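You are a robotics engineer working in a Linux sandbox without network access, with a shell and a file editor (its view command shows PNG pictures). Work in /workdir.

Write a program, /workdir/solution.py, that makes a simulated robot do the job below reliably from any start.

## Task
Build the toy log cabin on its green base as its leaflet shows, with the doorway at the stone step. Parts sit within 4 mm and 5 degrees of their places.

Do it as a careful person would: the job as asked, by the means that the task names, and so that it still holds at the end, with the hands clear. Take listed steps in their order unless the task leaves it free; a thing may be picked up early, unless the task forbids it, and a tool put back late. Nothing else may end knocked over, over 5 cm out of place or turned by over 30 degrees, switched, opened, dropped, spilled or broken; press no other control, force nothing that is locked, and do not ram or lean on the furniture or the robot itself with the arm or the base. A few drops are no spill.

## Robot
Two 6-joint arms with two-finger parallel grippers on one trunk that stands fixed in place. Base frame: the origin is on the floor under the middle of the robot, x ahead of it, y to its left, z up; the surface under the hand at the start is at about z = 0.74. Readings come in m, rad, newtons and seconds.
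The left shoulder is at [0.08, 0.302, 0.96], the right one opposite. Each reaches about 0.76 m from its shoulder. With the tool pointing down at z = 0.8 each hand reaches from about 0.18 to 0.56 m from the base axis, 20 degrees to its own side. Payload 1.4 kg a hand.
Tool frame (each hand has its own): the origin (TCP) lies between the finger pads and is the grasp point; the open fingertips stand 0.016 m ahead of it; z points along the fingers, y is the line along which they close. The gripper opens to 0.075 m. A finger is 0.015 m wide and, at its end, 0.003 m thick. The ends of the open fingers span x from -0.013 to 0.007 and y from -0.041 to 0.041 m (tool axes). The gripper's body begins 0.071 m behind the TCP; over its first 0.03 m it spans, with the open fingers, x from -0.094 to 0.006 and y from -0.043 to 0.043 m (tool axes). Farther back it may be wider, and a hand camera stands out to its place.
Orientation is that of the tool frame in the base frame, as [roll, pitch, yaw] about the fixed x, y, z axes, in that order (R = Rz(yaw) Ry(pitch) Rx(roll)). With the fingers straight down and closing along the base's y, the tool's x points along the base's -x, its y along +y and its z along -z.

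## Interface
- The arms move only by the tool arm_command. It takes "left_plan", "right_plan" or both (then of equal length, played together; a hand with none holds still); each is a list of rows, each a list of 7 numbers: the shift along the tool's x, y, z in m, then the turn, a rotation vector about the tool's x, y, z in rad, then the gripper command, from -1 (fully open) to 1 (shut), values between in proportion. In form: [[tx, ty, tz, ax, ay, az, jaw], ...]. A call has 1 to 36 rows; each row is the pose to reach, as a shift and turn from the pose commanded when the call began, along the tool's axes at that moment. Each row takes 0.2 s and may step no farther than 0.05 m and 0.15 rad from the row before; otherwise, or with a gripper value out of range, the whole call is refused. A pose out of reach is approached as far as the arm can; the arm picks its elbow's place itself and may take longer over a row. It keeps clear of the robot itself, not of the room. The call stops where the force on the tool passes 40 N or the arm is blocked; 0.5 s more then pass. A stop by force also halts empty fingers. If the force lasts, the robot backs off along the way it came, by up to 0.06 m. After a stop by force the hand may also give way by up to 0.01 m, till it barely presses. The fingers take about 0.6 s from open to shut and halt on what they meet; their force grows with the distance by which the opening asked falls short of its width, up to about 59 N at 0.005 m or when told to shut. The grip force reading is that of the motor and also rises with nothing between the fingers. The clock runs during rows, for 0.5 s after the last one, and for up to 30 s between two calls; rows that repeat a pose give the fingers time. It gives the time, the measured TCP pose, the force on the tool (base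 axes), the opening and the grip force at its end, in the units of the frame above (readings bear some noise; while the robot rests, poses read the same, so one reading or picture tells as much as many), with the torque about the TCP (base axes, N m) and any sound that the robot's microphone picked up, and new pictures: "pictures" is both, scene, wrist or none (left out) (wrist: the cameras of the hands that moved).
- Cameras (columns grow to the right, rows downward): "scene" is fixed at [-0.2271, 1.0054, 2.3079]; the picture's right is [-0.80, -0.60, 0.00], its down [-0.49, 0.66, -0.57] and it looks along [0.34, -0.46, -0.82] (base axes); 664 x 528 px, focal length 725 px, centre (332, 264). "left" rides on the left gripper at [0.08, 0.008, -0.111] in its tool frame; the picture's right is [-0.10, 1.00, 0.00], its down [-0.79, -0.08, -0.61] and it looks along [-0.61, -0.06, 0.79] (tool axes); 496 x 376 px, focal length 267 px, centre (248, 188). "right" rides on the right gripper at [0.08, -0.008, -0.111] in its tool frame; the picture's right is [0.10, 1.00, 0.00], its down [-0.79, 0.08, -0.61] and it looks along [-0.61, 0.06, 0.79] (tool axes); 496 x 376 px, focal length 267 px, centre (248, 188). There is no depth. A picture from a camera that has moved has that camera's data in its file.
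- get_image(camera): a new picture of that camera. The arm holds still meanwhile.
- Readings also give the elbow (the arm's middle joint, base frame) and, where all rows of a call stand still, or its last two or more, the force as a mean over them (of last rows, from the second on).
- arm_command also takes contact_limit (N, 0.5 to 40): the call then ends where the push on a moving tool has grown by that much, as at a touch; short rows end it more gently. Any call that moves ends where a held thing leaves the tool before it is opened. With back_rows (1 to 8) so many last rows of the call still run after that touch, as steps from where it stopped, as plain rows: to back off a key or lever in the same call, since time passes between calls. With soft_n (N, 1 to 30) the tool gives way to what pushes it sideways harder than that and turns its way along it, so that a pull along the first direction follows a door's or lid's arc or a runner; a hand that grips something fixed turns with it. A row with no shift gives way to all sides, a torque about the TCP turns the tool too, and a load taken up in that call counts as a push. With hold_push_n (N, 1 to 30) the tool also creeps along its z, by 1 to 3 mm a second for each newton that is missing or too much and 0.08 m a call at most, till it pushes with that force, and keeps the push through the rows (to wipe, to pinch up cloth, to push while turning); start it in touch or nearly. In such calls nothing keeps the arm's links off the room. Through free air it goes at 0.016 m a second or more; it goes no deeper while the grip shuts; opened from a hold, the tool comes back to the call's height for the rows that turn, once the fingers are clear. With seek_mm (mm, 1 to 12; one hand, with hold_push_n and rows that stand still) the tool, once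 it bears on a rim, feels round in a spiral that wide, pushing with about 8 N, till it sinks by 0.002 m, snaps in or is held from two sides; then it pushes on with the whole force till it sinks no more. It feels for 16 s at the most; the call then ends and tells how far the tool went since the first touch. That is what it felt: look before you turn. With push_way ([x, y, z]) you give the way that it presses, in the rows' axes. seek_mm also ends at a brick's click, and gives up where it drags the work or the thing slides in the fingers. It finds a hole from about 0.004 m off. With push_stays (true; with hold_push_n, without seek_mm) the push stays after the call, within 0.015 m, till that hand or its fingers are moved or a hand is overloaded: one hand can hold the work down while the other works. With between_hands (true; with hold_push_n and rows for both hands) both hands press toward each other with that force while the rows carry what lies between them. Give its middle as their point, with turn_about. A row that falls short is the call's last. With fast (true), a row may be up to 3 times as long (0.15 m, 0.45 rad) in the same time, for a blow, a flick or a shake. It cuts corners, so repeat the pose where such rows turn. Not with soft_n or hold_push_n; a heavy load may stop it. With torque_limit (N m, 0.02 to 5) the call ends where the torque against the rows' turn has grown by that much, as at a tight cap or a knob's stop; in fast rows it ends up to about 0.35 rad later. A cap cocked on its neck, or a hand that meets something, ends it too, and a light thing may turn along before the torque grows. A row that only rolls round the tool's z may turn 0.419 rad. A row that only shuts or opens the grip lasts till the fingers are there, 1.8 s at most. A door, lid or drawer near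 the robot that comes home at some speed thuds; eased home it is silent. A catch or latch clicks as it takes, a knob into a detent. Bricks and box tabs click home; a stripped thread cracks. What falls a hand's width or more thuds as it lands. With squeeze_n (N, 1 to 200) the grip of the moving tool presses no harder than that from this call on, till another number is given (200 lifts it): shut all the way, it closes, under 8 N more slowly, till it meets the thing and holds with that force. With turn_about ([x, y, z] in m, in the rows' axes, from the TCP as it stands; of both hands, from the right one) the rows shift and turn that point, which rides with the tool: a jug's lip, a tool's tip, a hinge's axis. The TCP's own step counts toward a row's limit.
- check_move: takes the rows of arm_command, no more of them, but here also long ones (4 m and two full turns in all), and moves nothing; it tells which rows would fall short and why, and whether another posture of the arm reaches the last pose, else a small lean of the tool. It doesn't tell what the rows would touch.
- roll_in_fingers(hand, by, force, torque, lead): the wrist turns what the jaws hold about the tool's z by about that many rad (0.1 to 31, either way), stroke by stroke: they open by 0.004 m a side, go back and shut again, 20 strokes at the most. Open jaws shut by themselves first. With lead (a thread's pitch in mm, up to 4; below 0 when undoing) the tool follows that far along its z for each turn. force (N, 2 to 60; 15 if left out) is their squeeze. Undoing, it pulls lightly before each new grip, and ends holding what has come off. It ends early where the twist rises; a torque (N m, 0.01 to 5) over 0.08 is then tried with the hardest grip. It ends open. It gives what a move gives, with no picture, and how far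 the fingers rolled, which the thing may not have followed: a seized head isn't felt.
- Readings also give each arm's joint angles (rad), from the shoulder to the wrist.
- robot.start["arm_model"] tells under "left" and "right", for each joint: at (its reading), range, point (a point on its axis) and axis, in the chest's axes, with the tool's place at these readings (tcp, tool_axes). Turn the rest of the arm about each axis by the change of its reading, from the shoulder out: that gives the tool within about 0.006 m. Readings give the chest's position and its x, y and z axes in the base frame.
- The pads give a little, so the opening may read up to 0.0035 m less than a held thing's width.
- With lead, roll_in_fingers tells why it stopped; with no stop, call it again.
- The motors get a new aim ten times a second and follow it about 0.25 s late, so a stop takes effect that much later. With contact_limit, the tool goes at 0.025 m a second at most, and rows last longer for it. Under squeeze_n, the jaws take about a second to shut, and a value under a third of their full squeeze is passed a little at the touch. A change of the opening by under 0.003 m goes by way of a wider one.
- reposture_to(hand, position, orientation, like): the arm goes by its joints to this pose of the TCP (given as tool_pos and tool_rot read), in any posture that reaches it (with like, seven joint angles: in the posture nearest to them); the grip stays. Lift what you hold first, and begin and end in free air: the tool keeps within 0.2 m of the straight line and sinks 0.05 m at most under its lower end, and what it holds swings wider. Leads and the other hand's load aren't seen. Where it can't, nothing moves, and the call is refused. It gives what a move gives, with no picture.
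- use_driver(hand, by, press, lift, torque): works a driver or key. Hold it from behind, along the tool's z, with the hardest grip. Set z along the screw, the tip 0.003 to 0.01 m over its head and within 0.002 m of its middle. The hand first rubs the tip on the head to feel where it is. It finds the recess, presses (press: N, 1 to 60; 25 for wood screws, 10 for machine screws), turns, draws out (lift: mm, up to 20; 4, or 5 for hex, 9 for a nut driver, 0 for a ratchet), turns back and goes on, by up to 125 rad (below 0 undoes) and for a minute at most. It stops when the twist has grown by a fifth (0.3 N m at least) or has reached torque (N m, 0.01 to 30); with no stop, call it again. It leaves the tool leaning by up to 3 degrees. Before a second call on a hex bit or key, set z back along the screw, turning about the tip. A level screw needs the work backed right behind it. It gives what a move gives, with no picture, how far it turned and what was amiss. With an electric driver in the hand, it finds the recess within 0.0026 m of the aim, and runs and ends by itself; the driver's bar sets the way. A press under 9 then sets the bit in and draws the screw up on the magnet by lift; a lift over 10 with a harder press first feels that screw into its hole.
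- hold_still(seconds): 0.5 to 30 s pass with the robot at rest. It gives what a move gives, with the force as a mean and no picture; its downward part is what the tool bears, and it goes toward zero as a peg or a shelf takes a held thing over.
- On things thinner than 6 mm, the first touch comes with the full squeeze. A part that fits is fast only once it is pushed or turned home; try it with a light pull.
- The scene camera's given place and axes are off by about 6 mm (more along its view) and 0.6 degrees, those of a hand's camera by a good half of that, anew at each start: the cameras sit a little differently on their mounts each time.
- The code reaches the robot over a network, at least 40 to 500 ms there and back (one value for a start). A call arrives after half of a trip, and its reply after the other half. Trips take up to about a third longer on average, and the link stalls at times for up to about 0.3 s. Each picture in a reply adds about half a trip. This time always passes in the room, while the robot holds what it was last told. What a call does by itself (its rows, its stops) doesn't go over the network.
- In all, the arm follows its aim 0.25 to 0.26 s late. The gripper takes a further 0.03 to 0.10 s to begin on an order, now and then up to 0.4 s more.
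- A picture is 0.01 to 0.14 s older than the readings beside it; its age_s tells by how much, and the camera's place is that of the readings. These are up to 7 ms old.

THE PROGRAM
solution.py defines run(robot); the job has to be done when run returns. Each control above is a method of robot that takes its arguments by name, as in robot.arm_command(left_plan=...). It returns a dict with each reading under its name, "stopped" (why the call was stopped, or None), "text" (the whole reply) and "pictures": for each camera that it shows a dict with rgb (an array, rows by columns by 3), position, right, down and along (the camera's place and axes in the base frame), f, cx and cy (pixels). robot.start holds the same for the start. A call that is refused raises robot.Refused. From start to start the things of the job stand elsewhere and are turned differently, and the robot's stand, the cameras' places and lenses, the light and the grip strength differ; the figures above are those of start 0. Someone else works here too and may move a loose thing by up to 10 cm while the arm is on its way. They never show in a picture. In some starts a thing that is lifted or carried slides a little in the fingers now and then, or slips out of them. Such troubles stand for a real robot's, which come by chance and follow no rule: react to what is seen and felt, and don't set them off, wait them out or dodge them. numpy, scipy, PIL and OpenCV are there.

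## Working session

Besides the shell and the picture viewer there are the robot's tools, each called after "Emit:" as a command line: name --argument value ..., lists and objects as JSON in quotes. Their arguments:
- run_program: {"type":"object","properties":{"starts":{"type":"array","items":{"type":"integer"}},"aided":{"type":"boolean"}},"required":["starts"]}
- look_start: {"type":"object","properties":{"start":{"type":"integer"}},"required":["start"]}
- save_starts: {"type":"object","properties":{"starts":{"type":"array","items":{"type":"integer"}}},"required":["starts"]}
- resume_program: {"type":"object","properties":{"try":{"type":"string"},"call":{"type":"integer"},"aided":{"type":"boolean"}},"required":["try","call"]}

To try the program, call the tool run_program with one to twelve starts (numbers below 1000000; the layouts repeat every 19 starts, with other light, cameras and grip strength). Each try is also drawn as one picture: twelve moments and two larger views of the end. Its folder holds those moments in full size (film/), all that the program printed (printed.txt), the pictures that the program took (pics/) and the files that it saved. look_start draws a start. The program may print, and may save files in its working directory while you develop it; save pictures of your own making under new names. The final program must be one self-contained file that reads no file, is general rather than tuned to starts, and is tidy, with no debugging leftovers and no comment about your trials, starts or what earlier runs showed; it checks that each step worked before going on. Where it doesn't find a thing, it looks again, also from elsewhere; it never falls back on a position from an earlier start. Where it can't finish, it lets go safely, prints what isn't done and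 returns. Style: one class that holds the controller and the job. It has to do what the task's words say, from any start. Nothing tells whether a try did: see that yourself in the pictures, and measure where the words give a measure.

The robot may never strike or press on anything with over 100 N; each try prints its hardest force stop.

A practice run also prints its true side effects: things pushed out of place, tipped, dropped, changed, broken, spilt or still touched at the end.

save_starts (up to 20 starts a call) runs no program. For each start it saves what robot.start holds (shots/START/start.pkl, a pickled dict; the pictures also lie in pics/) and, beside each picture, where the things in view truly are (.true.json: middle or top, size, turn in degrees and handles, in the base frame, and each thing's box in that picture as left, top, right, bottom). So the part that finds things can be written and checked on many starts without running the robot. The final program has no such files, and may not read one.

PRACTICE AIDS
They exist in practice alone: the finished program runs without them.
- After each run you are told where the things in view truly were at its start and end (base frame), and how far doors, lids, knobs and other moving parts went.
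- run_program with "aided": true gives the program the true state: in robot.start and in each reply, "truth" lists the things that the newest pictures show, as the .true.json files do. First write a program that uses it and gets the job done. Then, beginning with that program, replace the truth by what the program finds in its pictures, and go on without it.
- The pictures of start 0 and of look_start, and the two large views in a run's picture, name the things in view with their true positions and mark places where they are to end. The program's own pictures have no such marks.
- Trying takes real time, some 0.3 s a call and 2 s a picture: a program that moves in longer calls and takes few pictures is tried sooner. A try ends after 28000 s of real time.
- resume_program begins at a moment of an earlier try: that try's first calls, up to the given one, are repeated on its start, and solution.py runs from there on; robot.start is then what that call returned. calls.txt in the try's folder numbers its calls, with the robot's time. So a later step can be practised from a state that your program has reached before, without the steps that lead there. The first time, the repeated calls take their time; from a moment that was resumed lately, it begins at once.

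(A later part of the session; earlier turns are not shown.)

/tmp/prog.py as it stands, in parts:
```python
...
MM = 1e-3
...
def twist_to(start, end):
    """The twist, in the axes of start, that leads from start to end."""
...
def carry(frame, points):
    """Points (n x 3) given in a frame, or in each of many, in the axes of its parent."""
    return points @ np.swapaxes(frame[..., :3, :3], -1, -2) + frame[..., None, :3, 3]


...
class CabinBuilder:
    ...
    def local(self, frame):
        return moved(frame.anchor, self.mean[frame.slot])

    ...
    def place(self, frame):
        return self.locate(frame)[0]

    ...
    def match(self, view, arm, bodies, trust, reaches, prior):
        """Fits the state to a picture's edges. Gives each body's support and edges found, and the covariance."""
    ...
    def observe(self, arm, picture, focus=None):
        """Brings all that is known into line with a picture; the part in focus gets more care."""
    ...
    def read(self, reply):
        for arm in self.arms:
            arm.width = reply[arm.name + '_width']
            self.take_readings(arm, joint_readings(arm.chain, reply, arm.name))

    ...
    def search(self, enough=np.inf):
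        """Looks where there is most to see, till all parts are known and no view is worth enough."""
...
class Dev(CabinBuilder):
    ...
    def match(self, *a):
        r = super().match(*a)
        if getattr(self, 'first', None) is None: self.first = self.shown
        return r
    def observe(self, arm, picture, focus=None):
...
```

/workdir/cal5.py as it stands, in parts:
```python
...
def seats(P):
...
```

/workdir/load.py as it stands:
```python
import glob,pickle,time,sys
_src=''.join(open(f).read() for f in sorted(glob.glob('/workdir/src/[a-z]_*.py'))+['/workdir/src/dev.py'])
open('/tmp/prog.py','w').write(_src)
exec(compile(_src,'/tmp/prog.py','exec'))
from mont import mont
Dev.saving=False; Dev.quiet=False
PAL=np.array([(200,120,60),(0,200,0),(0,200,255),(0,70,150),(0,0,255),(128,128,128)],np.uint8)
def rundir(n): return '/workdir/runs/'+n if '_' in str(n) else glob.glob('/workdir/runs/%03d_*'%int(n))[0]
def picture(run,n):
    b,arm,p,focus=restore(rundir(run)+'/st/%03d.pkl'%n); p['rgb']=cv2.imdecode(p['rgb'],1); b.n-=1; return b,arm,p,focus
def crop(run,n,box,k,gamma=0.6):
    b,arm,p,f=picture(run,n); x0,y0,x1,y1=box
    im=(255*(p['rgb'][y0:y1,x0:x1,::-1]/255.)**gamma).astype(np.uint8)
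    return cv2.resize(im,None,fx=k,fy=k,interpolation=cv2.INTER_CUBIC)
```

```bash
cd /workdir && cat > aims.py <<'E'
import sys,glob,re
from collections import defaultdict
out=defaultdict(list)
for d in sorted(glob.glob('/workdir/runs/%s_*'%sys.argv[1])):
    if d.endswith('start2') and sys.argv[1]=='017': continue
    L=open(d+'/log.txt').read().split('\n'); cur=None
    for i,l in enumerate(L):
        if ' plan ' in l:
            m=re.match(r'c(\d+) p(\d+) plan (\w+) .*?(left|right) (\S+) .*\] (\(.*\)) (.*)',l); cur=[d.split('_')[-1][5:],'c'+m[1],m[4][0],m[6].replace(' ',''),m[7] if 'seat' in m[7] else 'spot']; out[m[3]].append(cur)
        if ' lower ' in l:
            v=re.search(r'\[(.*)\] (\S+)',l); cur.append('\n      '+' '.join(v[1].split())+' s'+v[2])
        if ' aim ' in l: cur.append(' MISS '+l.split('aim')[1])
for k,v in out.items():
    if len(sys.argv)>2 and k not in sys.argv[2:]: continue
    bad=[c for c in v if any('MISS' in x for x in c)]
    print('==',k,len(v),'with misses',len(bad))
    for c in bad: print(' ',*c)
E
python3 aims.py 017 long short medium roof chimney
```

```text
== short 47 with misses 5
  15 c16 l (-20,0,0,30,-8,0) seat 0 
      0.6 -1.3 3. -1.7 0.4 0.1 s0.95  MISS  [0.583, -1.3] [-0.5, 0.5] 
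      0.7 -0.1 0.5 -0.3 -1.2 0.6 s0.96
  15 c124 l (-20,0,0,30,-8,0) seat 5 
      2. -1.8 4.5 0.4 -0.3 0. s0.95  MISS  [2.004, -1.757] [-0.25, 0.25] 
      -0.5 0.5 0.3 1. 0.4 0.5 s0.94
  16 c70 l (0,0,90,20,0,0) seat 2 
      0.9 -1.3 5.9 -0.2 -0.1 -0.5 s0.91  MISS  [0.863, -1.3] [-0.25, 0.75] 
      0.5 0.8 1.6 0.7 0.3 -0.1 s0.88
  29 c126 l (0,0,90,-20,0,0) seat 6 
      -0.1 -1.3 6.7 0.1 -0.7 -0.1 s0.72  MISS  [-0.087, -1.313] [0.0, 0.5] 
      0.9 1.8 2.3 1.7 -0.9 -0.3 s0.72
  46 c179 l (0,0,90,0,0,0) seat 7 
      1.7 0.5 6. 0.7 0. -0.2 s0.93  MISS  [1.661, 0.488] [-0.5, -0.25] 
      -0.3 -1. 1.8 0. 1. -0.2 s0.91
== long 48 with misses 0
== medium 45 with misses 5
  14 c161 r (-3,0,0,10,0,0) seat 9 
      -1.5 0.3 3.8 1.1 -0.1 -0.3 s0.92  MISS  [-1.471, 0.336] [0.75, 0.0] 
      -1.3 0.3 -0.2 1.8 -0.2 -0.3 s0.88
  16 c99 r (-3,0,0,30,-8,0) seat 3 
      -1. 0.2 4. 1.1 -0.1 0.1 s0.9  MISS  [-0.969, 0.25] [1.0, 0.0] 
      -1.1 1. 0.1 1.6 -0.4 0.1 s0.9
  16 c234 r (-3,0,0,30,-8,0) seat 8 
      -0.4 0.7 2.8 -0.2 -0.9 -0. s0.84  MISS  [-0.372, 0.66] [0.75, -0.25] 
      0.6 -0.4 0.7 -1.9 -0.2 -0. s0.77
  32 c218 l (-18,0,0,10,8,0) seat 8 
      -1.6 0.7 4.3 -0.7 0.2 -0. s0.85  MISS  [-1.605, 0.729] [0.5, 0.0] 
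      0.1 -0.1 0.2 -1.1 -0.5 -0. s0.85
  46 c109 r (-3,0,0,-10,0,0) seat 4 
      2.2 2.2 2.3 -0.4 1.2 0.4 s0.8  MISS  [2.204, 2.185] [0.0, 0.0] 
      -1.5 -1.6 -1.8 -2.1 1.1 -0. s0.73
== roof 28 with misses 12
  15 c462 r (0,0,90,0,0,0) seat 16 
      1.5 3.1 4.8 0.4 -1.2 0.4 s0.63  MISS  [1.535, 0.248] [-0.25, -0.25] 
      -0.9 -0.2 1. -0.2 0.6 -0. s0.46
  17 c280 r (0,0,90,30,0,0) seat 15 
      -0.6 1.1 5. 0.7 1.6 -0.2 s0.71  MISS  [-0.631, -1.523] [0.25, 0.5] 
      -0.5 2.6 1.3 2. -0. 0.1 s0.54
  17 c311 r (0,0,90,10,0,0) seat 16 
      1.3 -2.5 4.6 -1.1 -2.1 -0.2 s0.58  MISS  [1.338, 0.15] [-0.5, 0.0] 
      1.9 -2.3 4.4 -0.8 -2. -0.2 s0.56  MISS  [1.354, 0.196] [-0.5, -0.25] 
      2.2 -5.9 6.2 -0.8 -0.4 -0.2 s0.49  MISS  [1.733, -2.203] [-0.75, 0.25] 
      0.7 -0.1 1.8 1.2 0.1 0.1 s0.7
  18 c350 r (0,0,90,45,0,0) seat 16 
      -0.6 -6.8 4. -3.8 -0.1 1.1 s0.37  MISS  [-0.602, -3.892] [0.0, 0.25] 
      -0.1 -0.4 1.7 -0.5 -0.4 -0.1 s0.29
  29 c465 l (0,0,90,30,0,0) seat 15 
      -1.1 0.7 5.5 1.8 1.7 0.1 s0.62  MISS  [-1.092, -2.125] [0.0, 0.25] 
      -1.4 1. 6.2 2.6 1. 0.2 s0.75  MISS  [-1.374, -2.029] [0.25, 0.5] 
      -1.8 0.4 5.3 1.4 1.5 0.1 s0.61  MISS  [-1.52, -1.935] [0.25, 0.5] 
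      0. 1.1 2.4 3.2 -0.1 0.2 s0.76
  29 c513 r (0,-15,90,10,0,0) seat 16 
      0.1 -5.5 5.6 -2.8 0. 0.2 s0.56  MISS  [0.144, -1.939] [0.0, 1.0] 
      -1.2 -1.3 0.8 -0.4 0.1 0.1 s0.71
  30 c640 l (0,0,90,50,0,0) seat 15 
      -2.3 1.2 2.7 2.2 -0.2 0.2 s0.31  MISS  [-2.307, -0.293] [0.25, 0.0] 
      -1.1 -1. 1.3 2.1 -0.2 0.3 s0.32
  30 c669 r (-38,0,90,40,0,0) seat 16 
      0.3 -5.8 6.4 -0.4 0.5 -0.4 s0.56  MISS  [0.284, -1.779] [0.0, 1.0] 
      -0.1 -1.2 1. 1. 0.4 0. s0.51
  32 c373 r (0,0,90,40,0,0) seat 15 
      3.6 1. 8.8 1. -0.8 0.2 s0.46  MISS  [3.611, -3.519] [0.0, 0.0] 
      3.3 -0.1 6.2 2.6 -0.4 0.2 s0.48  MISS  [3.272, -3.224] [0.0, 0.0] 
      0.3 1.5 2.7 3.8 -0.1 -0.2 s0.52
  32 c428 r (0,0,90,50,0,0) seat 16 
      1.1 -4.5 6.3 -1.2 0.2 0. s0.39  MISS  [1.099, -0.731] [-0.25, 0.5] 
      1.7 -3.1 3.4 -0.4 -2.7 -0.7 s0.57  MISS  [1.403, -0.525] [-0.5, 0.75] 
      1.8 -2.5 3.5 -1.1 -2.5 -0.6 s0.45  MISS  [1.33, 0.213] [-0.75, 0.75] 
      2.4 -3.3 3.5 -1. -2.6 -0.8 s0.45  MISS  [1.678, -0.512] [-0.75, 0.75] 
      -0.1 -2. 1. -1.4 0.5 0.2 s0.69
  46 c343 r (0,0,90,20,0,0) seat 15 
      -0.9 -1.4 4. -1.8 2.4 0.2 s0.9  MISS  [-0.895, 0.773] [0.25, -0.25] 
      0.7 -1.6 0.8 -1.4 -0.2 0.2 s0.74
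  46 c366 r (0,-15,90,10,0,0) seat 16 
      1.6 -2.5 4. -0.9 -2.7 -0.1 s0.44  MISS  [1.64, -0.181] [-0.25, 0.25] 
      2.3 -3.8 3.8 -0.6 -2.2 -0.1 s0.49  MISS  [2.031, -1.13] [-0.5, 0.25] 
      -0.1 -1.6 0.8 0.3 0.7 -0. s0.47
== chimney 14 with misses 2
  15 c489 l (0,0,0,45,0,0) seat 17 
      -0.2 0.8 11.2 -0.3 -1.7 2. s0.87  MISS  [-0.156, 0.815] [0.0, -0.75] 
      0.8 1.1 3.6 0.4 -3.7 0.8 s0.96 
      0. 0.9 0.5 2. -1.8 1.2 s0.96
  7 c351 l (0,0,0,30,0,0) seat 17 
      -0. 0.1 10.5 1.2 1. -1.4 s1.0  MISS  [-0.024, 0.123] [0.0, -0.75] 
      -0.6 0.8 7.6 2.2 2.7 0.2 s1.0 
      -0.5 -0. 0.1 0.6 1.2 0.4 s1.0
```

```bash
cd /workdir && cat > rf.py <<'E'
from load import *
import os
np.set_printoptions(precision=1, suppress=True, linewidth=220, sign=' ', floatmode='fixed')
for d in sorted(glob.glob('runs/%s_*'%sys.argv[1])):
    r=os.path.basename(d)
    if r=='017_start2' or int(r.split('start')[1])%2!=int(sys.argv[2]): continue
    L=open(d+'/log.txt').read().split('\n'); seat=None
    for i,l in enumerate(L):
        if ' plan ' in l: seat=int(l.split()[-1]) if 'roof' in l and 'seat' in l else None
        if seat and ' lower ' in l:
            n=int(l.split()[1][1:]); row=[]
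            for k in (n-1,n):
                b,arm,p,f=picture(r,k); b.quiet=True; b.observe(arm,p,f); S=b.seats[seat]; side=np.sign(S.place[1,3])
                P=inv(b.place(b.base))@b.place(arm.held); P=P@min(arm.held.solid.symmetries,key=lambda t:norm(twist_to(S.place,P@t)[3:]))
                low=np.array([(-55,side*33.25,0),(55,side*33.25,0)])*MM
                e=(carry(P,low)-carry(S.place,low))/MM*[1,side,1]
                up=(carry(P,low*[1,-1,1])-carry(S.place,low*[1,-1,1]))/MM*[1,side,1]
                row.append('x%5.1f out %s eave z %s top z %s'%(e[:,0].mean(),e[:,1],e[:,2],up[:,2]))
            G=sorted([q for q in b.parts if q.kind=='gable'],key=lambda q:q.seat.place[0,3]); pt=np.array([(0,0,32.)])*MM
            g=np.array([(carry(b.local(q),pt)-carry(q.due,pt))[0,:2]/MM*[1,side] for q in G])
            print(r[9:],seat,'p%d'%n,'MISS' if ' aim ' in L[i+1] else ' ok ',' | '.join(row),'| gx',g[:,0],'gout',g[:,1])
E
(python3 rf.py 017 0 > /tmp/a.txt & python3 rf.py 017 1 > /tmp/b.txt; wait); cat /tmp/a.txt /tmp/b.txt
```

```text
14 15 p166  ok  x  0.9 out [-1.3 -1.1] eave z [ 12.3  13.6] top z [ 12.3  13.6] | x -1.7 out [-0.3  0.1] eave z [ 0.5  0.0] top z [ 0.3 -0.2] | gx [-0.3  0.0] gout [-0.6 -0.6]
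14 16 p180  ok  x  3.8 out [-0.9 -1.2] eave z [ 12.9  16.6] top z [ 13.6  17.2] | x -0.6 out [ 1.6  1.3] eave z [ 0.9  0.8] top z [ 0.9  0.7] | gx [-0.1  0.2] gout [ 0.7  0.3]
16 15 p209  ok  x  1.7 out [ 0.3  0.9] eave z [ 15.4  16.3] top z [ 13.1  14.0] | x -0.9 out [ 1.0  1.8] eave z [ 3.4  2.6] top z [ 0.8 -0.0] | gx [ 0.9 -0.2] gout [-0.3  0.2]
16 16 p221  ok  x  1.9 out [-0.1 -1.4] eave z [ 10.5  11.8] top z [ 10.6  11.9] | x  0.2 out [ 0.9 -0.0] eave z [ 0.6  0.4] top z [ 0.5  0.3] | gx [ 0.7  0.1] gout [ 0.8 -0.4]
18 15 p163  ok  x -0.9 out [ 1.5  0.5] eave z [ 12.8  12.2] top z [ 14.1  13.5] | x  1.3 out [-0.4 -2.2] eave z [ 0.8  1.2] top z [ 2.9  3.3] | gx [ 0.2  0.2] gout [ 0.5 -1.0]
18 16 p170 MISS x -4.2 out [-1.0  0.9] eave z [ 16.5  12.6] top z [ 15.7  11.8] | x -1.6 out [-6.4 -3.0] eave z [ 5.5  4.5] top z [ 9.2  8.2] | gx [ 0.2 -0.5] gout [-0.4  1.2]
18 16 p174  ok  x -4.4 out [-0.2  1.4] eave z [ 13.7  10.7] top z [ 14.5  11.4] | x -0.4 out [ 0.4  2.2] eave z [ 0.9  1.6] top z [ 1.4  2.1] | gx [ 0.1 -0.4] gout [-0.0  1.5]
28 15 p148  ok  x  1.2 out [-0.1  0.2] eave z [ 13.0  14.8] top z [ 13.7  15.5] | x -0.6 out [-2.8 -2.4] eave z [ 1.2  1.2] top z [ 3.1  3.0] | gx [-0.5 -0.7] gout [-1.5 -1.3]
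28 16 p156  ok  x -2.9 out [ 1.0  0.3] eave z [ 14.6  10.9] top z [ 15.5  11.8] | x  1.0 out [ 1.7  1.0] eave z [ 0.2  0.6] top z [ 1.0  1.3] | gx [-0.4 -0.4] gout [ 1.8  1.4]
30 15 p251 MISS x  1.0 out [ 0.5  0.8] eave z [ 12.3  12.1] top z [ 14.5  14.3] | x  2.1 out [ 0.7  0.9] eave z [ 2.0  1.4] top z [ 4.2  3.7] | gx [ 0.0  1.1] gout [ 1.1  1.3]
30 15 p254  ok  x  1.4 out [ 2.4  2.2] eave z [ 14.0  15.2] top z [ 15.5  16.6] | x  1.0 out [ 2.2  2.1] eave z [-0.1 -0.8] top z [ 2.0  1.3] | gx [ 0.5  1.9] gout [ 1.5  1.1]
30 16 p264 MISS x -0.7 out [-3.0 -3.3] eave z [ 15.2  14.4] top z [ 15.6  14.8] | x -0.3 out [-3.0 -2.8] eave z [ 8.0  8.4] top z [ 8.5  8.8] | gx [-0.1  1.4] gout [-0.5 -1.5]
30 16 p267  ok  x -1.6 out [-1.8 -2.3] eave z [ 13.2  12.2] top z [ 13.2  12.1] | x  0.4 out [ 0.0 -0.6] eave z [ 1.1  1.7] top z [ 0.1  0.7] | gx [ 0.0  1.6] gout [-0.4 -1.3]
32 15 p196 MISS x -2.1 out [-1.1  0.2] eave z [ 14.6  14.0] top z [ 15.5  15.0] | x -4.0 out [ 2.1  2.7] eave z [ 8.2  6.6] top z [ 9.2  7.6] | gx [ 0.4  0.4] gout [-1.3 -0.2]
32 15 p200 MISS x -2.4 out [ 0.4  1.4] eave z [ 12.8  11.8] top z [ 15.1  14.1] | x -3.6 out [ 1.3  2.1] eave z [ 4.2  3.3] top z [ 6.8  5.9] | gx [ 0.6  0.4] gout [-1.1 -0.3]
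32 15 p205  ok  x -2.0 out [-1.6 -0.1] eave z [ 10.7  10.1] top z [ 13.8  13.2] | x -0.6 out [-2.3 -1.3] eave z [ 0.9  1.0] top z [ 4.6  4.7] | gx [ 0.8  0.6] gout [-1.3  0.0]
32 16 p213 MISS x -2.6 out [ 1.4 -0.6] eave z [ 15.4  13.0] top z [ 15.7  13.3] | x -0.9 out [-0.0 -0.8] eave z [ 6.9  7.2] top z [ 8.1  8.4] | gx [ 1.3  0.6] gout [ 1.2  0.2]
32 16 p216 MISS x -3.2 out [ 0.6 -0.4] eave z [ 14.0  10.2] top z [ 14.7  10.8] | x -1.7 out [ 1.0 -1.0] eave z [ 6.6  1.5] top z [ 7.0  1.9] | gx [ 1.0  0.5] gout [ 0.9  0.3]
32 16 p220 MISS x -3.4 out [ 0.9 -0.0] eave z [ 13.8  10.7] top z [ 15.6  12.5] | x -1.6 out [ 1.3 -0.4] eave z [ 5.8  1.0] top z [ 6.8  2.1] | gx [ 0.5  0.3] gout [ 0.6  0.4]
32 16 p224 MISS x -4.0 out [-0.6 -0.5] eave z [ 15.7  12.0] top z [ 17.3  13.7] | x -2.2 out [ 0.1 -0.9] eave z [ 6.4  1.2] top z [ 7.3  2.2] | gx [ 0.1  0.2] gout [ 0.3  0.5]
32 16 p227  ok  x -2.5 out [-1.7 -1.1] eave z [ 13.4  11.5] top z [ 15.3  13.4] | x  0.9 out [-0.8 -0.4] eave z [ 0.3  1.3] top z [ 1.7  2.7] | gx [-0.1  0.3] gout [ 0.2  0.5]
46 15 p166 MISS x -2.3 out [ 1.0  1.0] eave z [ 13.5  11.9] top z [ 14.8  13.3] | x -1.0 out [ 0.4 -1.6] eave z [ 5.3  1.2] top z [ 7.0  2.9] | gx [ 0.6  0.5] gout [-0.8 -0.9]
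46 15 p169  ok  x -1.7 out [ 0.2  0.9] eave z [ 13.3  12.1] top z [ 13.7  12.5] | x  0.8 out [-2.7 -2.1] eave z [ 0.7  0.8] top z [ 2.1  2.1] | gx [ 0.5  0.7] gout [-0.9 -0.8]
46 16 p177 MISS x -4.0 out [ 0.0 -0.2] eave z [ 15.1  11.5] top z [ 16.3  12.7] | x -1.7 out [ 1.7 -0.9] eave z [ 6.6  1.9] top z [ 7.5  2.9] | gx [ 0.5  0.8] gout [ 1.0  0.8]
46 16 p180 MISS x -4.1 out [-0.0 -0.1] eave z [ 14.3  11.6] top z [ 15.0  12.4] | x -2.1 out [ 0.3 -1.6] eave z [ 6.6  2.9] top z [ 7.2  3.5] | gx [ 0.4  0.8] gout [ 0.7  0.6]
46 16 p183  ok  x -3.7 out [-0.8  0.2] eave z [ 15.2  13.4] top z [ 14.7  12.9] | x  0.6 out [-0.6  0.2] eave z [ 1.0  2.1] top z [ 0.7  1.8] | gx [ 0.2  0.9] gout [ 0.4  0.5]
15 15 p174  ok  x  3.0 out [ 2.0  0.8] eave z [ 12.6  14.6] top z [ 13.7  15.7] | x  0.3 out [-1.1 -2.3] eave z [ 1.0  0.8] top z [ 3.0  2.8] | gx [ 0.7  0.2] gout [-0.3 -1.3]
15 16 p189 MISS x  3.0 out [-1.0 -0.1] eave z [ 12.0  14.6] top z [ 12.7  15.2] | x  1.5 out [-0.8  0.8] eave z [ 4.2  6.6] top z [ 4.6  7.0] | gx [ 0.9  0.1] gout [-0.2  0.9]
15 16 p192  ok  x  2.0 out [-0.4  0.3] eave z [ 13.0  15.1] top z [ 13.4  15.6] | x -1.5 out [ 1.2  1.7] eave z [ 1.2  0.1] top z [ 1.0 -0.1] | gx [-0.0  0.2] gout [-0.0  1.0]
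17 15 p138 MISS x -0.3 out [ 2.4  1.7] eave z [ 13.5  12.7] top z [ 13.6  12.8] | x  0.9 out [ 0.3  0.9] eave z [ 3.1  6.0] top z [ 3.8  6.7] | gx [ 0.6 -0.9] gout [-0.5 -1.0]
17 15 p142  ok  x -1.2 out [ 0.6 -0.4] eave z [ 15.2  13.3] top z [ 15.9  14.1] | x  0.4 out [-3.0 -3.8] eave z [ 1.8  1.6] top z [ 3.8  3.6] | gx [ 0.7 -0.7] gout [-0.3 -1.3]
17 16 p151 MISS x -2.8 out [-1.7 -0.9] eave z [ 15.1  12.6] top z [ 16.8  14.3] | x -1.7 out [ 1.1  0.2] eave z [ 6.6  2.9] top z [ 7.6  3.9] | gx [ 0.7 -0.6] gout [ 0.3  1.3]
17 16 p155 MISS x -2.8 out [-1.0 -0.2] eave z [ 13.9  11.4] top z [ 15.1  12.6] | x -1.8 out [ 0.7  0.5] eave z [ 6.4  2.9] top z [ 7.1  3.6] | gx [ 0.7 -0.6] gout [ 0.0  1.3]
17 16 p160 MISS x -3.5 out [-4.0 -2.1] eave z [ 16.1  14.0] top z [ 17.2  15.1] | x -2.3 out [-2.9 -1.3] eave z [ 8.4  7.6] top z [ 9.2  8.4] | gx [ 0.7 -0.7] gout [-0.4  1.2]
17 16 p163  ok  x -3.1 out [-1.3  0.4] eave z [ 15.4  13.3] top z [ 15.1  13.0] | x -0.4 out [ 1.0  2.7] eave z [ 1.9  2.3] top z [ 0.7  1.0] | gx [ 0.4 -0.5] gout [-0.4  1.4]
29 15 p196 MISS x  0.6 out [ 0.7  2.4] eave z [ 11.0  11.9] top z [ 12.6  13.5] | x  0.6 out [ 0.1  3.5] eave z [ 2.6  5.3] top z [ 4.4  7.1] | gx [-0.5 -0.4] gout [-0.6  0.9]
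29 15 p199 MISS x  1.0 out [ 0.5  1.6] eave z [ 13.0  13.6] top z [ 15.2  15.8] | x  1.0 out [ 0.2  2.5] eave z [ 3.7  5.2] top z [ 6.3  7.8] | gx [-0.4 -0.2] gout [-0.5  0.6]
29 15 p204 MISS x  1.4 out [ 1.6  2.7] eave z [ 13.9  15.1] top z [ 14.8  15.9] | x  1.2 out [ 0.2  2.7] eave z [ 2.8  5.2] top z [ 4.2  6.6] | gx [-0.3 -0.2] gout [-0.5  0.3]
29 15 p207  ok  x  0.4 out [ 0.5  0.8] eave z [ 12.1  12.3] top z [ 14.5  14.7] | x -0.5 out [-1.6 -1.0] eave z [ 1.1  0.8] top z [ 4.3  4.0] | gx [-0.3  0.1] gout [-0.4  0.0]
29 16 p213 MISS x -1.8 out [ 0.7  0.0] eave z [ 16.3  14.7] top z [ 15.0  13.4] | x  0.1 out [-2.0 -2.7] eave z [ 5.9  6.1] top z [ 8.7  8.9] | gx [-0.3  0.0] gout [ 0.6  0.3]
29 16 p218  ok  x -1.8 out [-0.3 -0.2] eave z [ 15.1  13.2] top z [ 15.9  14.0] | x  1.3 out [ 0.7  0.5] eave z [ 0.3  0.5] top z [ 0.7  0.9] | gx [-0.3  0.2] gout [ 0.6  0.5]
7 15 p147  ok  x  0.8 out [ 1.3  1.3] eave z [ 12.2  12.7] top z [ 13.0  13.5] | x -0.9 out [-1.5 -1.1] eave z [ 1.3  1.1] top z [ 2.8  2.6] | gx [-0.6 -0.7] gout [ 0.1  0.3]
7 16 p160  ok  x -1.5 out [-1.8 -1.8] eave z [ 14.9  12.6] top z [ 16.4  14.0] | x  1.8 out [ 0.6  0.6] eave z [ 0.4  0.9] top z [ 0.9  1.4] | gx [-0.7 -0.8] gout [-0.4 -0.4]
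```

```bash
cd /workdir && cat > rg.py <<'E'
from load import *
import os
np.set_printoptions(precision=1, suppress=True, linewidth=220, sign=' ', floatmode='fixed')
for d in sorted(glob.glob('runs/%s_*'%sys.argv[1])):
    r=os.path.basename(d)
    if r=='017_start2' or int(r.split('start')[1])%2!=int(sys.argv[2]): continue
    L=open(d+'/log.txt').read().split('\n'); seat=None
    for i,l in enumerate(L):
        if ' plan ' in l: seat=int(l.split()[-1]) if 'ridge' in l and 'seat' in l else None
        if seat and ' lower ' in l:
            n=int(l.split()[1][1:]); row=[]
            for k in (n-1,n):
                b,arm,p,f=picture(r,k); b.quiet=True; b.observe(arm,p,f); S=b.seats[seat]
                P=inv(b.place(b.base))@b.place(arm.held); P=P@min(arm.held.solid.symmetries,key=lambda t:norm(twist_to(S.place,P@t)[3:]))
                low=np.array([(-55,0,3.8),(55,0,3.8)])*MM
                e=(carry(P,low)-carry(S.place,low))/MM
                G=sorted([q for q in b.parts if q.kind=='gable'],key=lambda q:q.seat.place[0,3]); pt=np.array([(0,0,42.)])*MM
                g=np.array([(carry(b.local(q),pt)-carry(q.due,pt))[0,:2]/MM for q in G])
                row.append('dx %s dy %s z %s'%(e[:,0]-g[:,0],e[:,1]-g[:,1],e[:,2]))
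            cam=(inv(b.place(b.base))@b.place(arm.camera))[:3,3]
            print(r[9:],'p%d'%n,'MISS' if ' aim ' in L[i+1] else ' ok ',' | '.join(row),'| gx',g[:,0],'cam',(cam[:2]*1000).round().astype(int))
E
(python3 rg.py 017 0 > /tmp/a.txt & python3 rg.py 017 1 > /tmp/b.txt; wait); cat /tmp/a.txt /tmp/b.txt
```

```text
14 p151 MISS dx [ 1.0  1.7] dy [-1.4 -1.5] z [ 16.9  18.7] | dx [ 1.2  1.9] dy [-1.0 -0.9] z [ 12.7  15.1] | gx [-0.0 -0.8] cam [-131    8]
14 p155  ok  dx [ 0.7  1.2] dy [-1.1 -0.5] z [ 16.7  19.0] | dx [-1.0 -0.7] dy [ 0.8  1.3] z [ 7.8  8.0] | gx [-0.2 -0.5] cam [-131    8]
14 p157  ok  dx [ 0.3  0.7] dy [-0.4  0.0] z [ 5.2  5.6] | dx [-0.4 -0.1] dy [ 0.8  1.2] z [ 0.6  0.3] | gx [-0.1 -0.4] cam [-130    7]
16 p182  ok  dx [ 0.7  1.5] dy [-0.7 -0.4] z [ 16.4  16.4] | dx [-1.1 -0.5] dy [ 0.4  0.6] z [ 7.5  6.7] | gx [ 0.6 -0.1] cam [-141    5]
16 p185 MISS dx [-0.4  0.1] dy [-0.0  0.4] z [ 7.6  7.2] | dx [-0.8  0.0] dy [ 0.2  0.3] z [ 5.1  4.3] | gx [ 1.0  0.1] cam [-140    5]
16 p190  ok  dx [ 0.9  1.1] dy [-1.0 -0.8] z [ 17.6  16.8] | dx [-0.4 -0.3] dy [ 0.1  0.4] z [ 8.3  5.9] | gx [ 0.7  0.6] cam [-140    4]
16 p193  ok  dx [ 0.8  0.8] dy [-0.9 -0.5] z [ 8.5  6.4] | dx [ 0.6  0.3] dy [-0.3  0.2] z [ 2.8  0.2] | gx [ 0.7  0.9] cam [-138    3]
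18 p150  ok  dx [-2.2 -1.9] dy [-0.8 -1.1] z [ 18.7  17.9] | dx [ 0.4  0.8] dy [ 1.0  0.6] z [ 3.6  6.2] | gx [ 1.0  0.5] cam [ 112    4]
18 p152  ok  dx [-1.6 -1.3] dy [-0.6 -0.6] z [ 8.9  7.2] | dx [ 3.1  3.0] dy [ 0.7  0.6] z [-1.1  0.9] | gx [ 0.9  1.0] cam [ 114    7]
28 p132 MISS dx [ 1.5  1.7] dy [ 1.7  1.2] z [ 16.7  18.0] | dx [-8.1 -8.1] dy [ 1.5 -0.1] z [ 12.1   6.3] | gx [-0.1 -0.3] cam [-96   8]
28 p137  ok  dx [ 0.0  0.8] dy [ 1.9  1.9] z [ 17.8  17.8] | dx [-1.9 -1.3] dy [-0.5 -0.7] z [ 6.2  4.2] | gx [-0.0 -0.7] cam [-96  10]
28 p139  ok  dx [-0.3  0.3] dy [ 0.5  0.9] z [ 6.7  7.3] | dx [-0.7 -0.4] dy [-0.3  0.0] z [ 1.8  2.2] | gx [-0.5 -0.8] cam [-98   2]
30 p200 MISS dx [ 1.9  1.6] dy [ 1.2  1.4] z [ 16.5  16.8] | dx [ 0.2 -0.8] dy [ 0.9  1.0] z [ 15.2   9.5] | gx [-1.2 -0.4] cam [-141    7]
30 p205 MISS dx [ 2.4  1.8] dy [ 0.9  0.5] z [ 18.2  17.4] | dx [ 1.4  0.8] dy [-0.3 -0.6] z [ 10.8   9.6] | gx [-1.0 -0.4] cam [-143   11]
30 p210  ok  dx [ 1.8  1.1] dy [ 1.5  1.4] z [ 19.6  18.0] | dx [ 0.4 -0.3] dy [-0.1 -0.3] z [ 9.9  7.0] | gx [-1.2 -0.5] cam [-143   12]
30 p212 MISS dx [ 1.1  0.4] dy [ 0.5  0.5] z [ 7.5  7.7] | dx [ 0.8  0.4] dy [ 0.2  0.4] z [ 4.9  5.3] | gx [-1.9 -1.5] cam [-144    8]
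30 p215  ok  dx [ 1.2  1.0] dy [ 1.0  1.0] z [ 18.9  18.6] | dx [-0.5 -0.7] dy [-0.9 -0.7] z [ 8.0  6.0] | gx [-2.1 -2.0] cam [-145    8]
30 p217 MISS dx [-1.0 -1.2] dy [ 0.4  0.4] z [ 5.5  5.4] | dx [ 0.0 -1.1] dy [ 0.6  0.6] z [ 1.9  4.1] | gx [-2.9 -1.8] cam [-147    7]
30 p220  ok  dx [-0.1 -0.8] dy [ 0.8  0.6] z [ 18.3  20.1] | dx [-0.7 -1.1] dy [-0.4 -0.8] z [ 8.0  9.4] | gx [-2.9 -2.5] cam [-146    8]
30 p222 MISS dx [-1.4 -1.8] dy [-0.7 -0.5] z [ 4.3  4.9] | dx [-1.2 -1.8] dy [-0.7 -0.5] z [ 3.1  3.8] | gx [-3.0 -2.4] cam [-146    8]
30 p225  ok  dx [ 3.4  2.7] dy [ 1.0  1.2] z [ 17.6  18.6] | dx [ 1.9  1.0] dy [-0.6 -0.5] z [ 5.2  5.7] | gx [-3.3 -2.3] cam [-142    9]
30 p227 MISS dx [ 2.3  1.4] dy [ 0.0 -0.1] z [ 6.1  5.5] | dx [ 2.6  1.6] dy [ 0.1 -0.0] z [ 5.1  5.4] | gx [-3.4 -2.4] cam [-142   10]
30 p231  ok  dx [ 0.9 -0.0] dy [ 1.0  0.8] z [ 19.1  19.3] | dx [-0.6 -1.5] dy [-0.7 -0.5] z [ 7.2  5.9] | gx [-3.5 -2.6] cam [-144   12]
30 p234  ok  dx [ 0.2 -0.6] dy [ 0.7  0.7] z [ 7.6  6.5] | dx [-0.6 -1.3] dy [-0.6 -0.4] z [ 1.0 -0.2] | gx [-3.4 -2.7] cam [-144   13]
32 p185  ok  dx [ 1.0  1.2] dy [ 1.2  1.2] z [ 17.0  16.5] | dx [-0.4 -0.1] dy [-0.6 -1.0] z [ 6.4  4.3] | gx [ 0.3 -0.0] cam [-100   11]
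32 p188  ok  dx [ 0.0  0.4] dy [ 0.5  0.4] z [ 4.9  4.1] | dx [-0.5 -0.1] dy [-0.2 -0.6] z [ 0.9 -0.4] | gx [ 0.3 -0.1] cam [-101   12]
46 p155  ok  dx [ 1.8  1.9] dy [ 0.8  1.2] z [ 17.7  18.8] | dx [-0.4 -0.4] dy [-0.7 -0.4] z [ 8.0  6.5] | gx [ 0.4  0.5] cam [-96   9]
46 p158  ok  dx [ 0.9  1.0] dy [ 0.6  0.5] z [ 7.2  7.0] | dx [-0.3 -0.3] dy [-0.4 -0.5] z [ 2.0  0.5] | gx [ 0.4  0.3] cam [-96  11]
15 p148 MISS dx [ 0.0  1.0] dy [-0.5 -0.9] z [ 19.1  18.7] | dx [-1.2 -0.3] dy [ 0.2 -0.1] z [ 14.4  11.8] | gx [ 0.8 -0.2] cam [  10  141]
15 p152 MISS dx [-0.5  0.3] dy [-2.2 -1.9] z [ 19.0  18.8] | dx [-1.7 -1.0] dy [-1.3 -1.1] z [ 10.5   8.3] | gx [ 0.8  0.1] cam [   9  137]
15 p157 MISS dx [ 0.6  1.0] dy [ 0.4  0.2] z [ 17.6  16.0] | dx [ 0.0  0.2] dy [ 0.9  1.0] z [ 11.3   9.2] | gx [ 0.9  0.6] cam [  12  138]
15 p162  ok  dx [ 0.6  0.7] dy [-0.5 -0.7] z [ 16.8  15.5] | dx [-0.6 -0.6] dy [ 0.3  0.1] z [ 9.2  6.6] | gx [ 0.6  0.6] cam [  11  136]
15 p166  ok  dx [ 0.7  0.7] dy [-1.0 -1.1] z [ 8.5  7.4] | dx [-0.3 -0.3] dy [-0.3 -0.2] z [ 3.2  1.4] | gx [ 0.7  0.7] cam [  12  134]
17 p127  ok  dx [ 1.1  2.2] dy [ 0.6  1.1] z [ 17.1  19.5] | dx [-1.8 -0.6] dy [-0.8 -0.5] z [ 6.2  5.3] | gx [ 0.4 -0.7] cam [-108    7]
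17 p129  ok  dx [-0.1  1.0] dy [-0.5 -0.5] z [ 5.8  5.8] | dx [-1.2 -0.1] dy [-0.8 -0.6] z [ 2.2  1.0] | gx [ 0.3 -0.8] cam [-107    8]
29 p138 MISS dx [-0.6  1.9] dy [ 1.7  2.2] z [ 17.6  17.8] | dx [-1.0  1.5] dy [ 1.4  1.8] z [ 11.7  13.2] | gx [ 1.5 -1.0] cam [-99  16]
29 p143 MISS dx [ 0.4  2.7] dy [ 2.1  2.2] z [ 16.8  18.2] | dx [-1.2  0.6] dy [ 2.2  2.7] z [ 11.8  11.6] | gx [ 1.4 -0.4] cam [-97  20]
29 p147  ok  dx [ 0.0  2.0] dy [ 1.3  1.5] z [ 17.0  17.9] | dx [-1.8  0.2] dy [-0.7 -0.8] z [ 5.9  5.0] | gx [ 1.3 -0.7] cam [-96  12]
29 p149  ok  dx [ 0.0  2.1] dy [ 0.6  0.6] z [ 6.4  6.8] | dx [-0.7  1.5] dy [-0.1 -0.1] z [ 2.8  2.6] | gx [ 1.4 -0.7] cam [-95  13]
29 p158  ok  dx [ 0.9  2.8] dy [ 1.9  2.1] z [ 17.6  18.3] | dx [ 0.6  2.6] dy [ 1.2  0.9] z [ 8.6  9.0] | gx [ 1.6 -0.4] cam [-96  17]
29 p160 MISS dx [-0.4  1.7] dy [ 1.3  1.3] z [ 7.8  9.1] | dx [-0.7  1.3] dy [ 1.0  1.3] z [ 5.4  6.5] | gx [ 1.8 -0.2] cam [-97  13]
29 p162  ok  dx [-0.4  1.6] dy [ 1.3  1.8] z [ 17.0  17.8] | dx [-2.0 -0.2] dy [-0.4 -1.1] z [ 7.6  7.0] | gx [ 1.8 -0.1] cam [-96  15]
29 p164 MISS dx [-0.5  1.4] dy [ 1.0  0.9] z [ 7.4  7.4] | dx [-0.9  1.0] dy [ 0.9  1.3] z [ 5.8  5.6] | gx [ 2.0  0.2] cam [-96  16]
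29 p167  ok  dx [-0.4  1.4] dy [ 1.1  1.0] z [ 16.3  16.3] | dx [-1.6 -0.1] dy [-0.3 -1.3] z [ 8.1  6.7] | gx [ 1.9  0.4] cam [-95  18]
29 p169 MISS dx [-0.2  1.4] dy [ 1.3  1.0] z [ 7.9  9.4] | dx [-3.8 -2.8] dy [ 0.9 -0.0] z [ 3.9  1.8] | gx [ 1.3  0.3] cam [-97  13]
29 p173  ok  dx [ 0.5  1.6] dy [ 1.8  1.7] z [ 17.3  18.3] | dx [-1.2 -0.3] dy [-0.3 -1.5] z [ 6.9  6.2] | gx [ 1.4  0.5] cam [-96  17]
29 p175 MISS dx [-1.0 -0.2] dy [ 0.2 -0.1] z [ 5.6  6.0] | dx [-4.5 -4.3] dy [ 0.7  0.1] z [ 3.7  1.1] | gx [ 0.5  0.3] cam [-98  10]
29 p178  ok  dx [ 0.7  0.3] dy [ 1.5  1.9] z [ 17.5  19.4] | dx [-1.0 -1.8] dy [-0.5 -1.2] z [ 6.4  6.5] | gx [-0.3  0.5] cam [-99  14]
29 p180 MISS dx [ 0.3 -0.3] dy [ 0.6  1.5] z [ 6.5  6.7] | dx [-2.7 -3.0] dy [ 0.2  0.8] z [ 4.0  1.6] | gx [-0.8 -0.4] cam [-98  14]
29 p185  ok  dx [ 1.2  1.3] dy [ 1.2  1.2] z [ 16.7  16.3] | dx [-0.5 -0.7] dy [ 0.0 -0.6] z [ 9.5  7.3] | gx [-0.9 -0.7] cam [-96  18]
29 p187  ok  dx [ 0.1  0.2] dy [ 0.1  0.2] z [ 5.2  6.2] | dx [-3.1 -3.2] dy [ 0.8  0.1] z [ 3.1  1.3] | gx [-1.2 -1.1] cam [-100   10]
7 p128 MISS dx [-1.4 -0.9] dy [-1.1 -1.1] z [ 16.7  15.9] | dx [-1.7 -1.8] dy [-1.4 -1.8] z [ 15.8  14.7] | gx [-0.2 -0.1] cam [167 -13]
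7 p131 MISS dx [-1.4 -1.2] dy [-1.6 -1.5] z [ 17.3  16.4] | dx [-2.2 -1.9] dy [-1.8 -1.4] z [ 16.1  15.0] | gx [ 0.1 -0.2] cam [166 -13]
7 p135  ok  dx [-0.8 -0.3] dy [-1.0 -0.9] z [ 17.7  16.9] | dx [ 0.3  0.9] dy [ 0.9  0.7] z [ 7.0  7.3] | gx [ 0.3 -0.2] cam [168 -12]
7 p138  ok  dx [-0.1  0.6] dy [-0.1 -0.4] z [ 7.1  5.8] | dx [ 0.8  1.2] dy [ 0.9  0.6] z [ 0.8  0.0] | gx [ 0.5  0.1] cam [169 -10]
```

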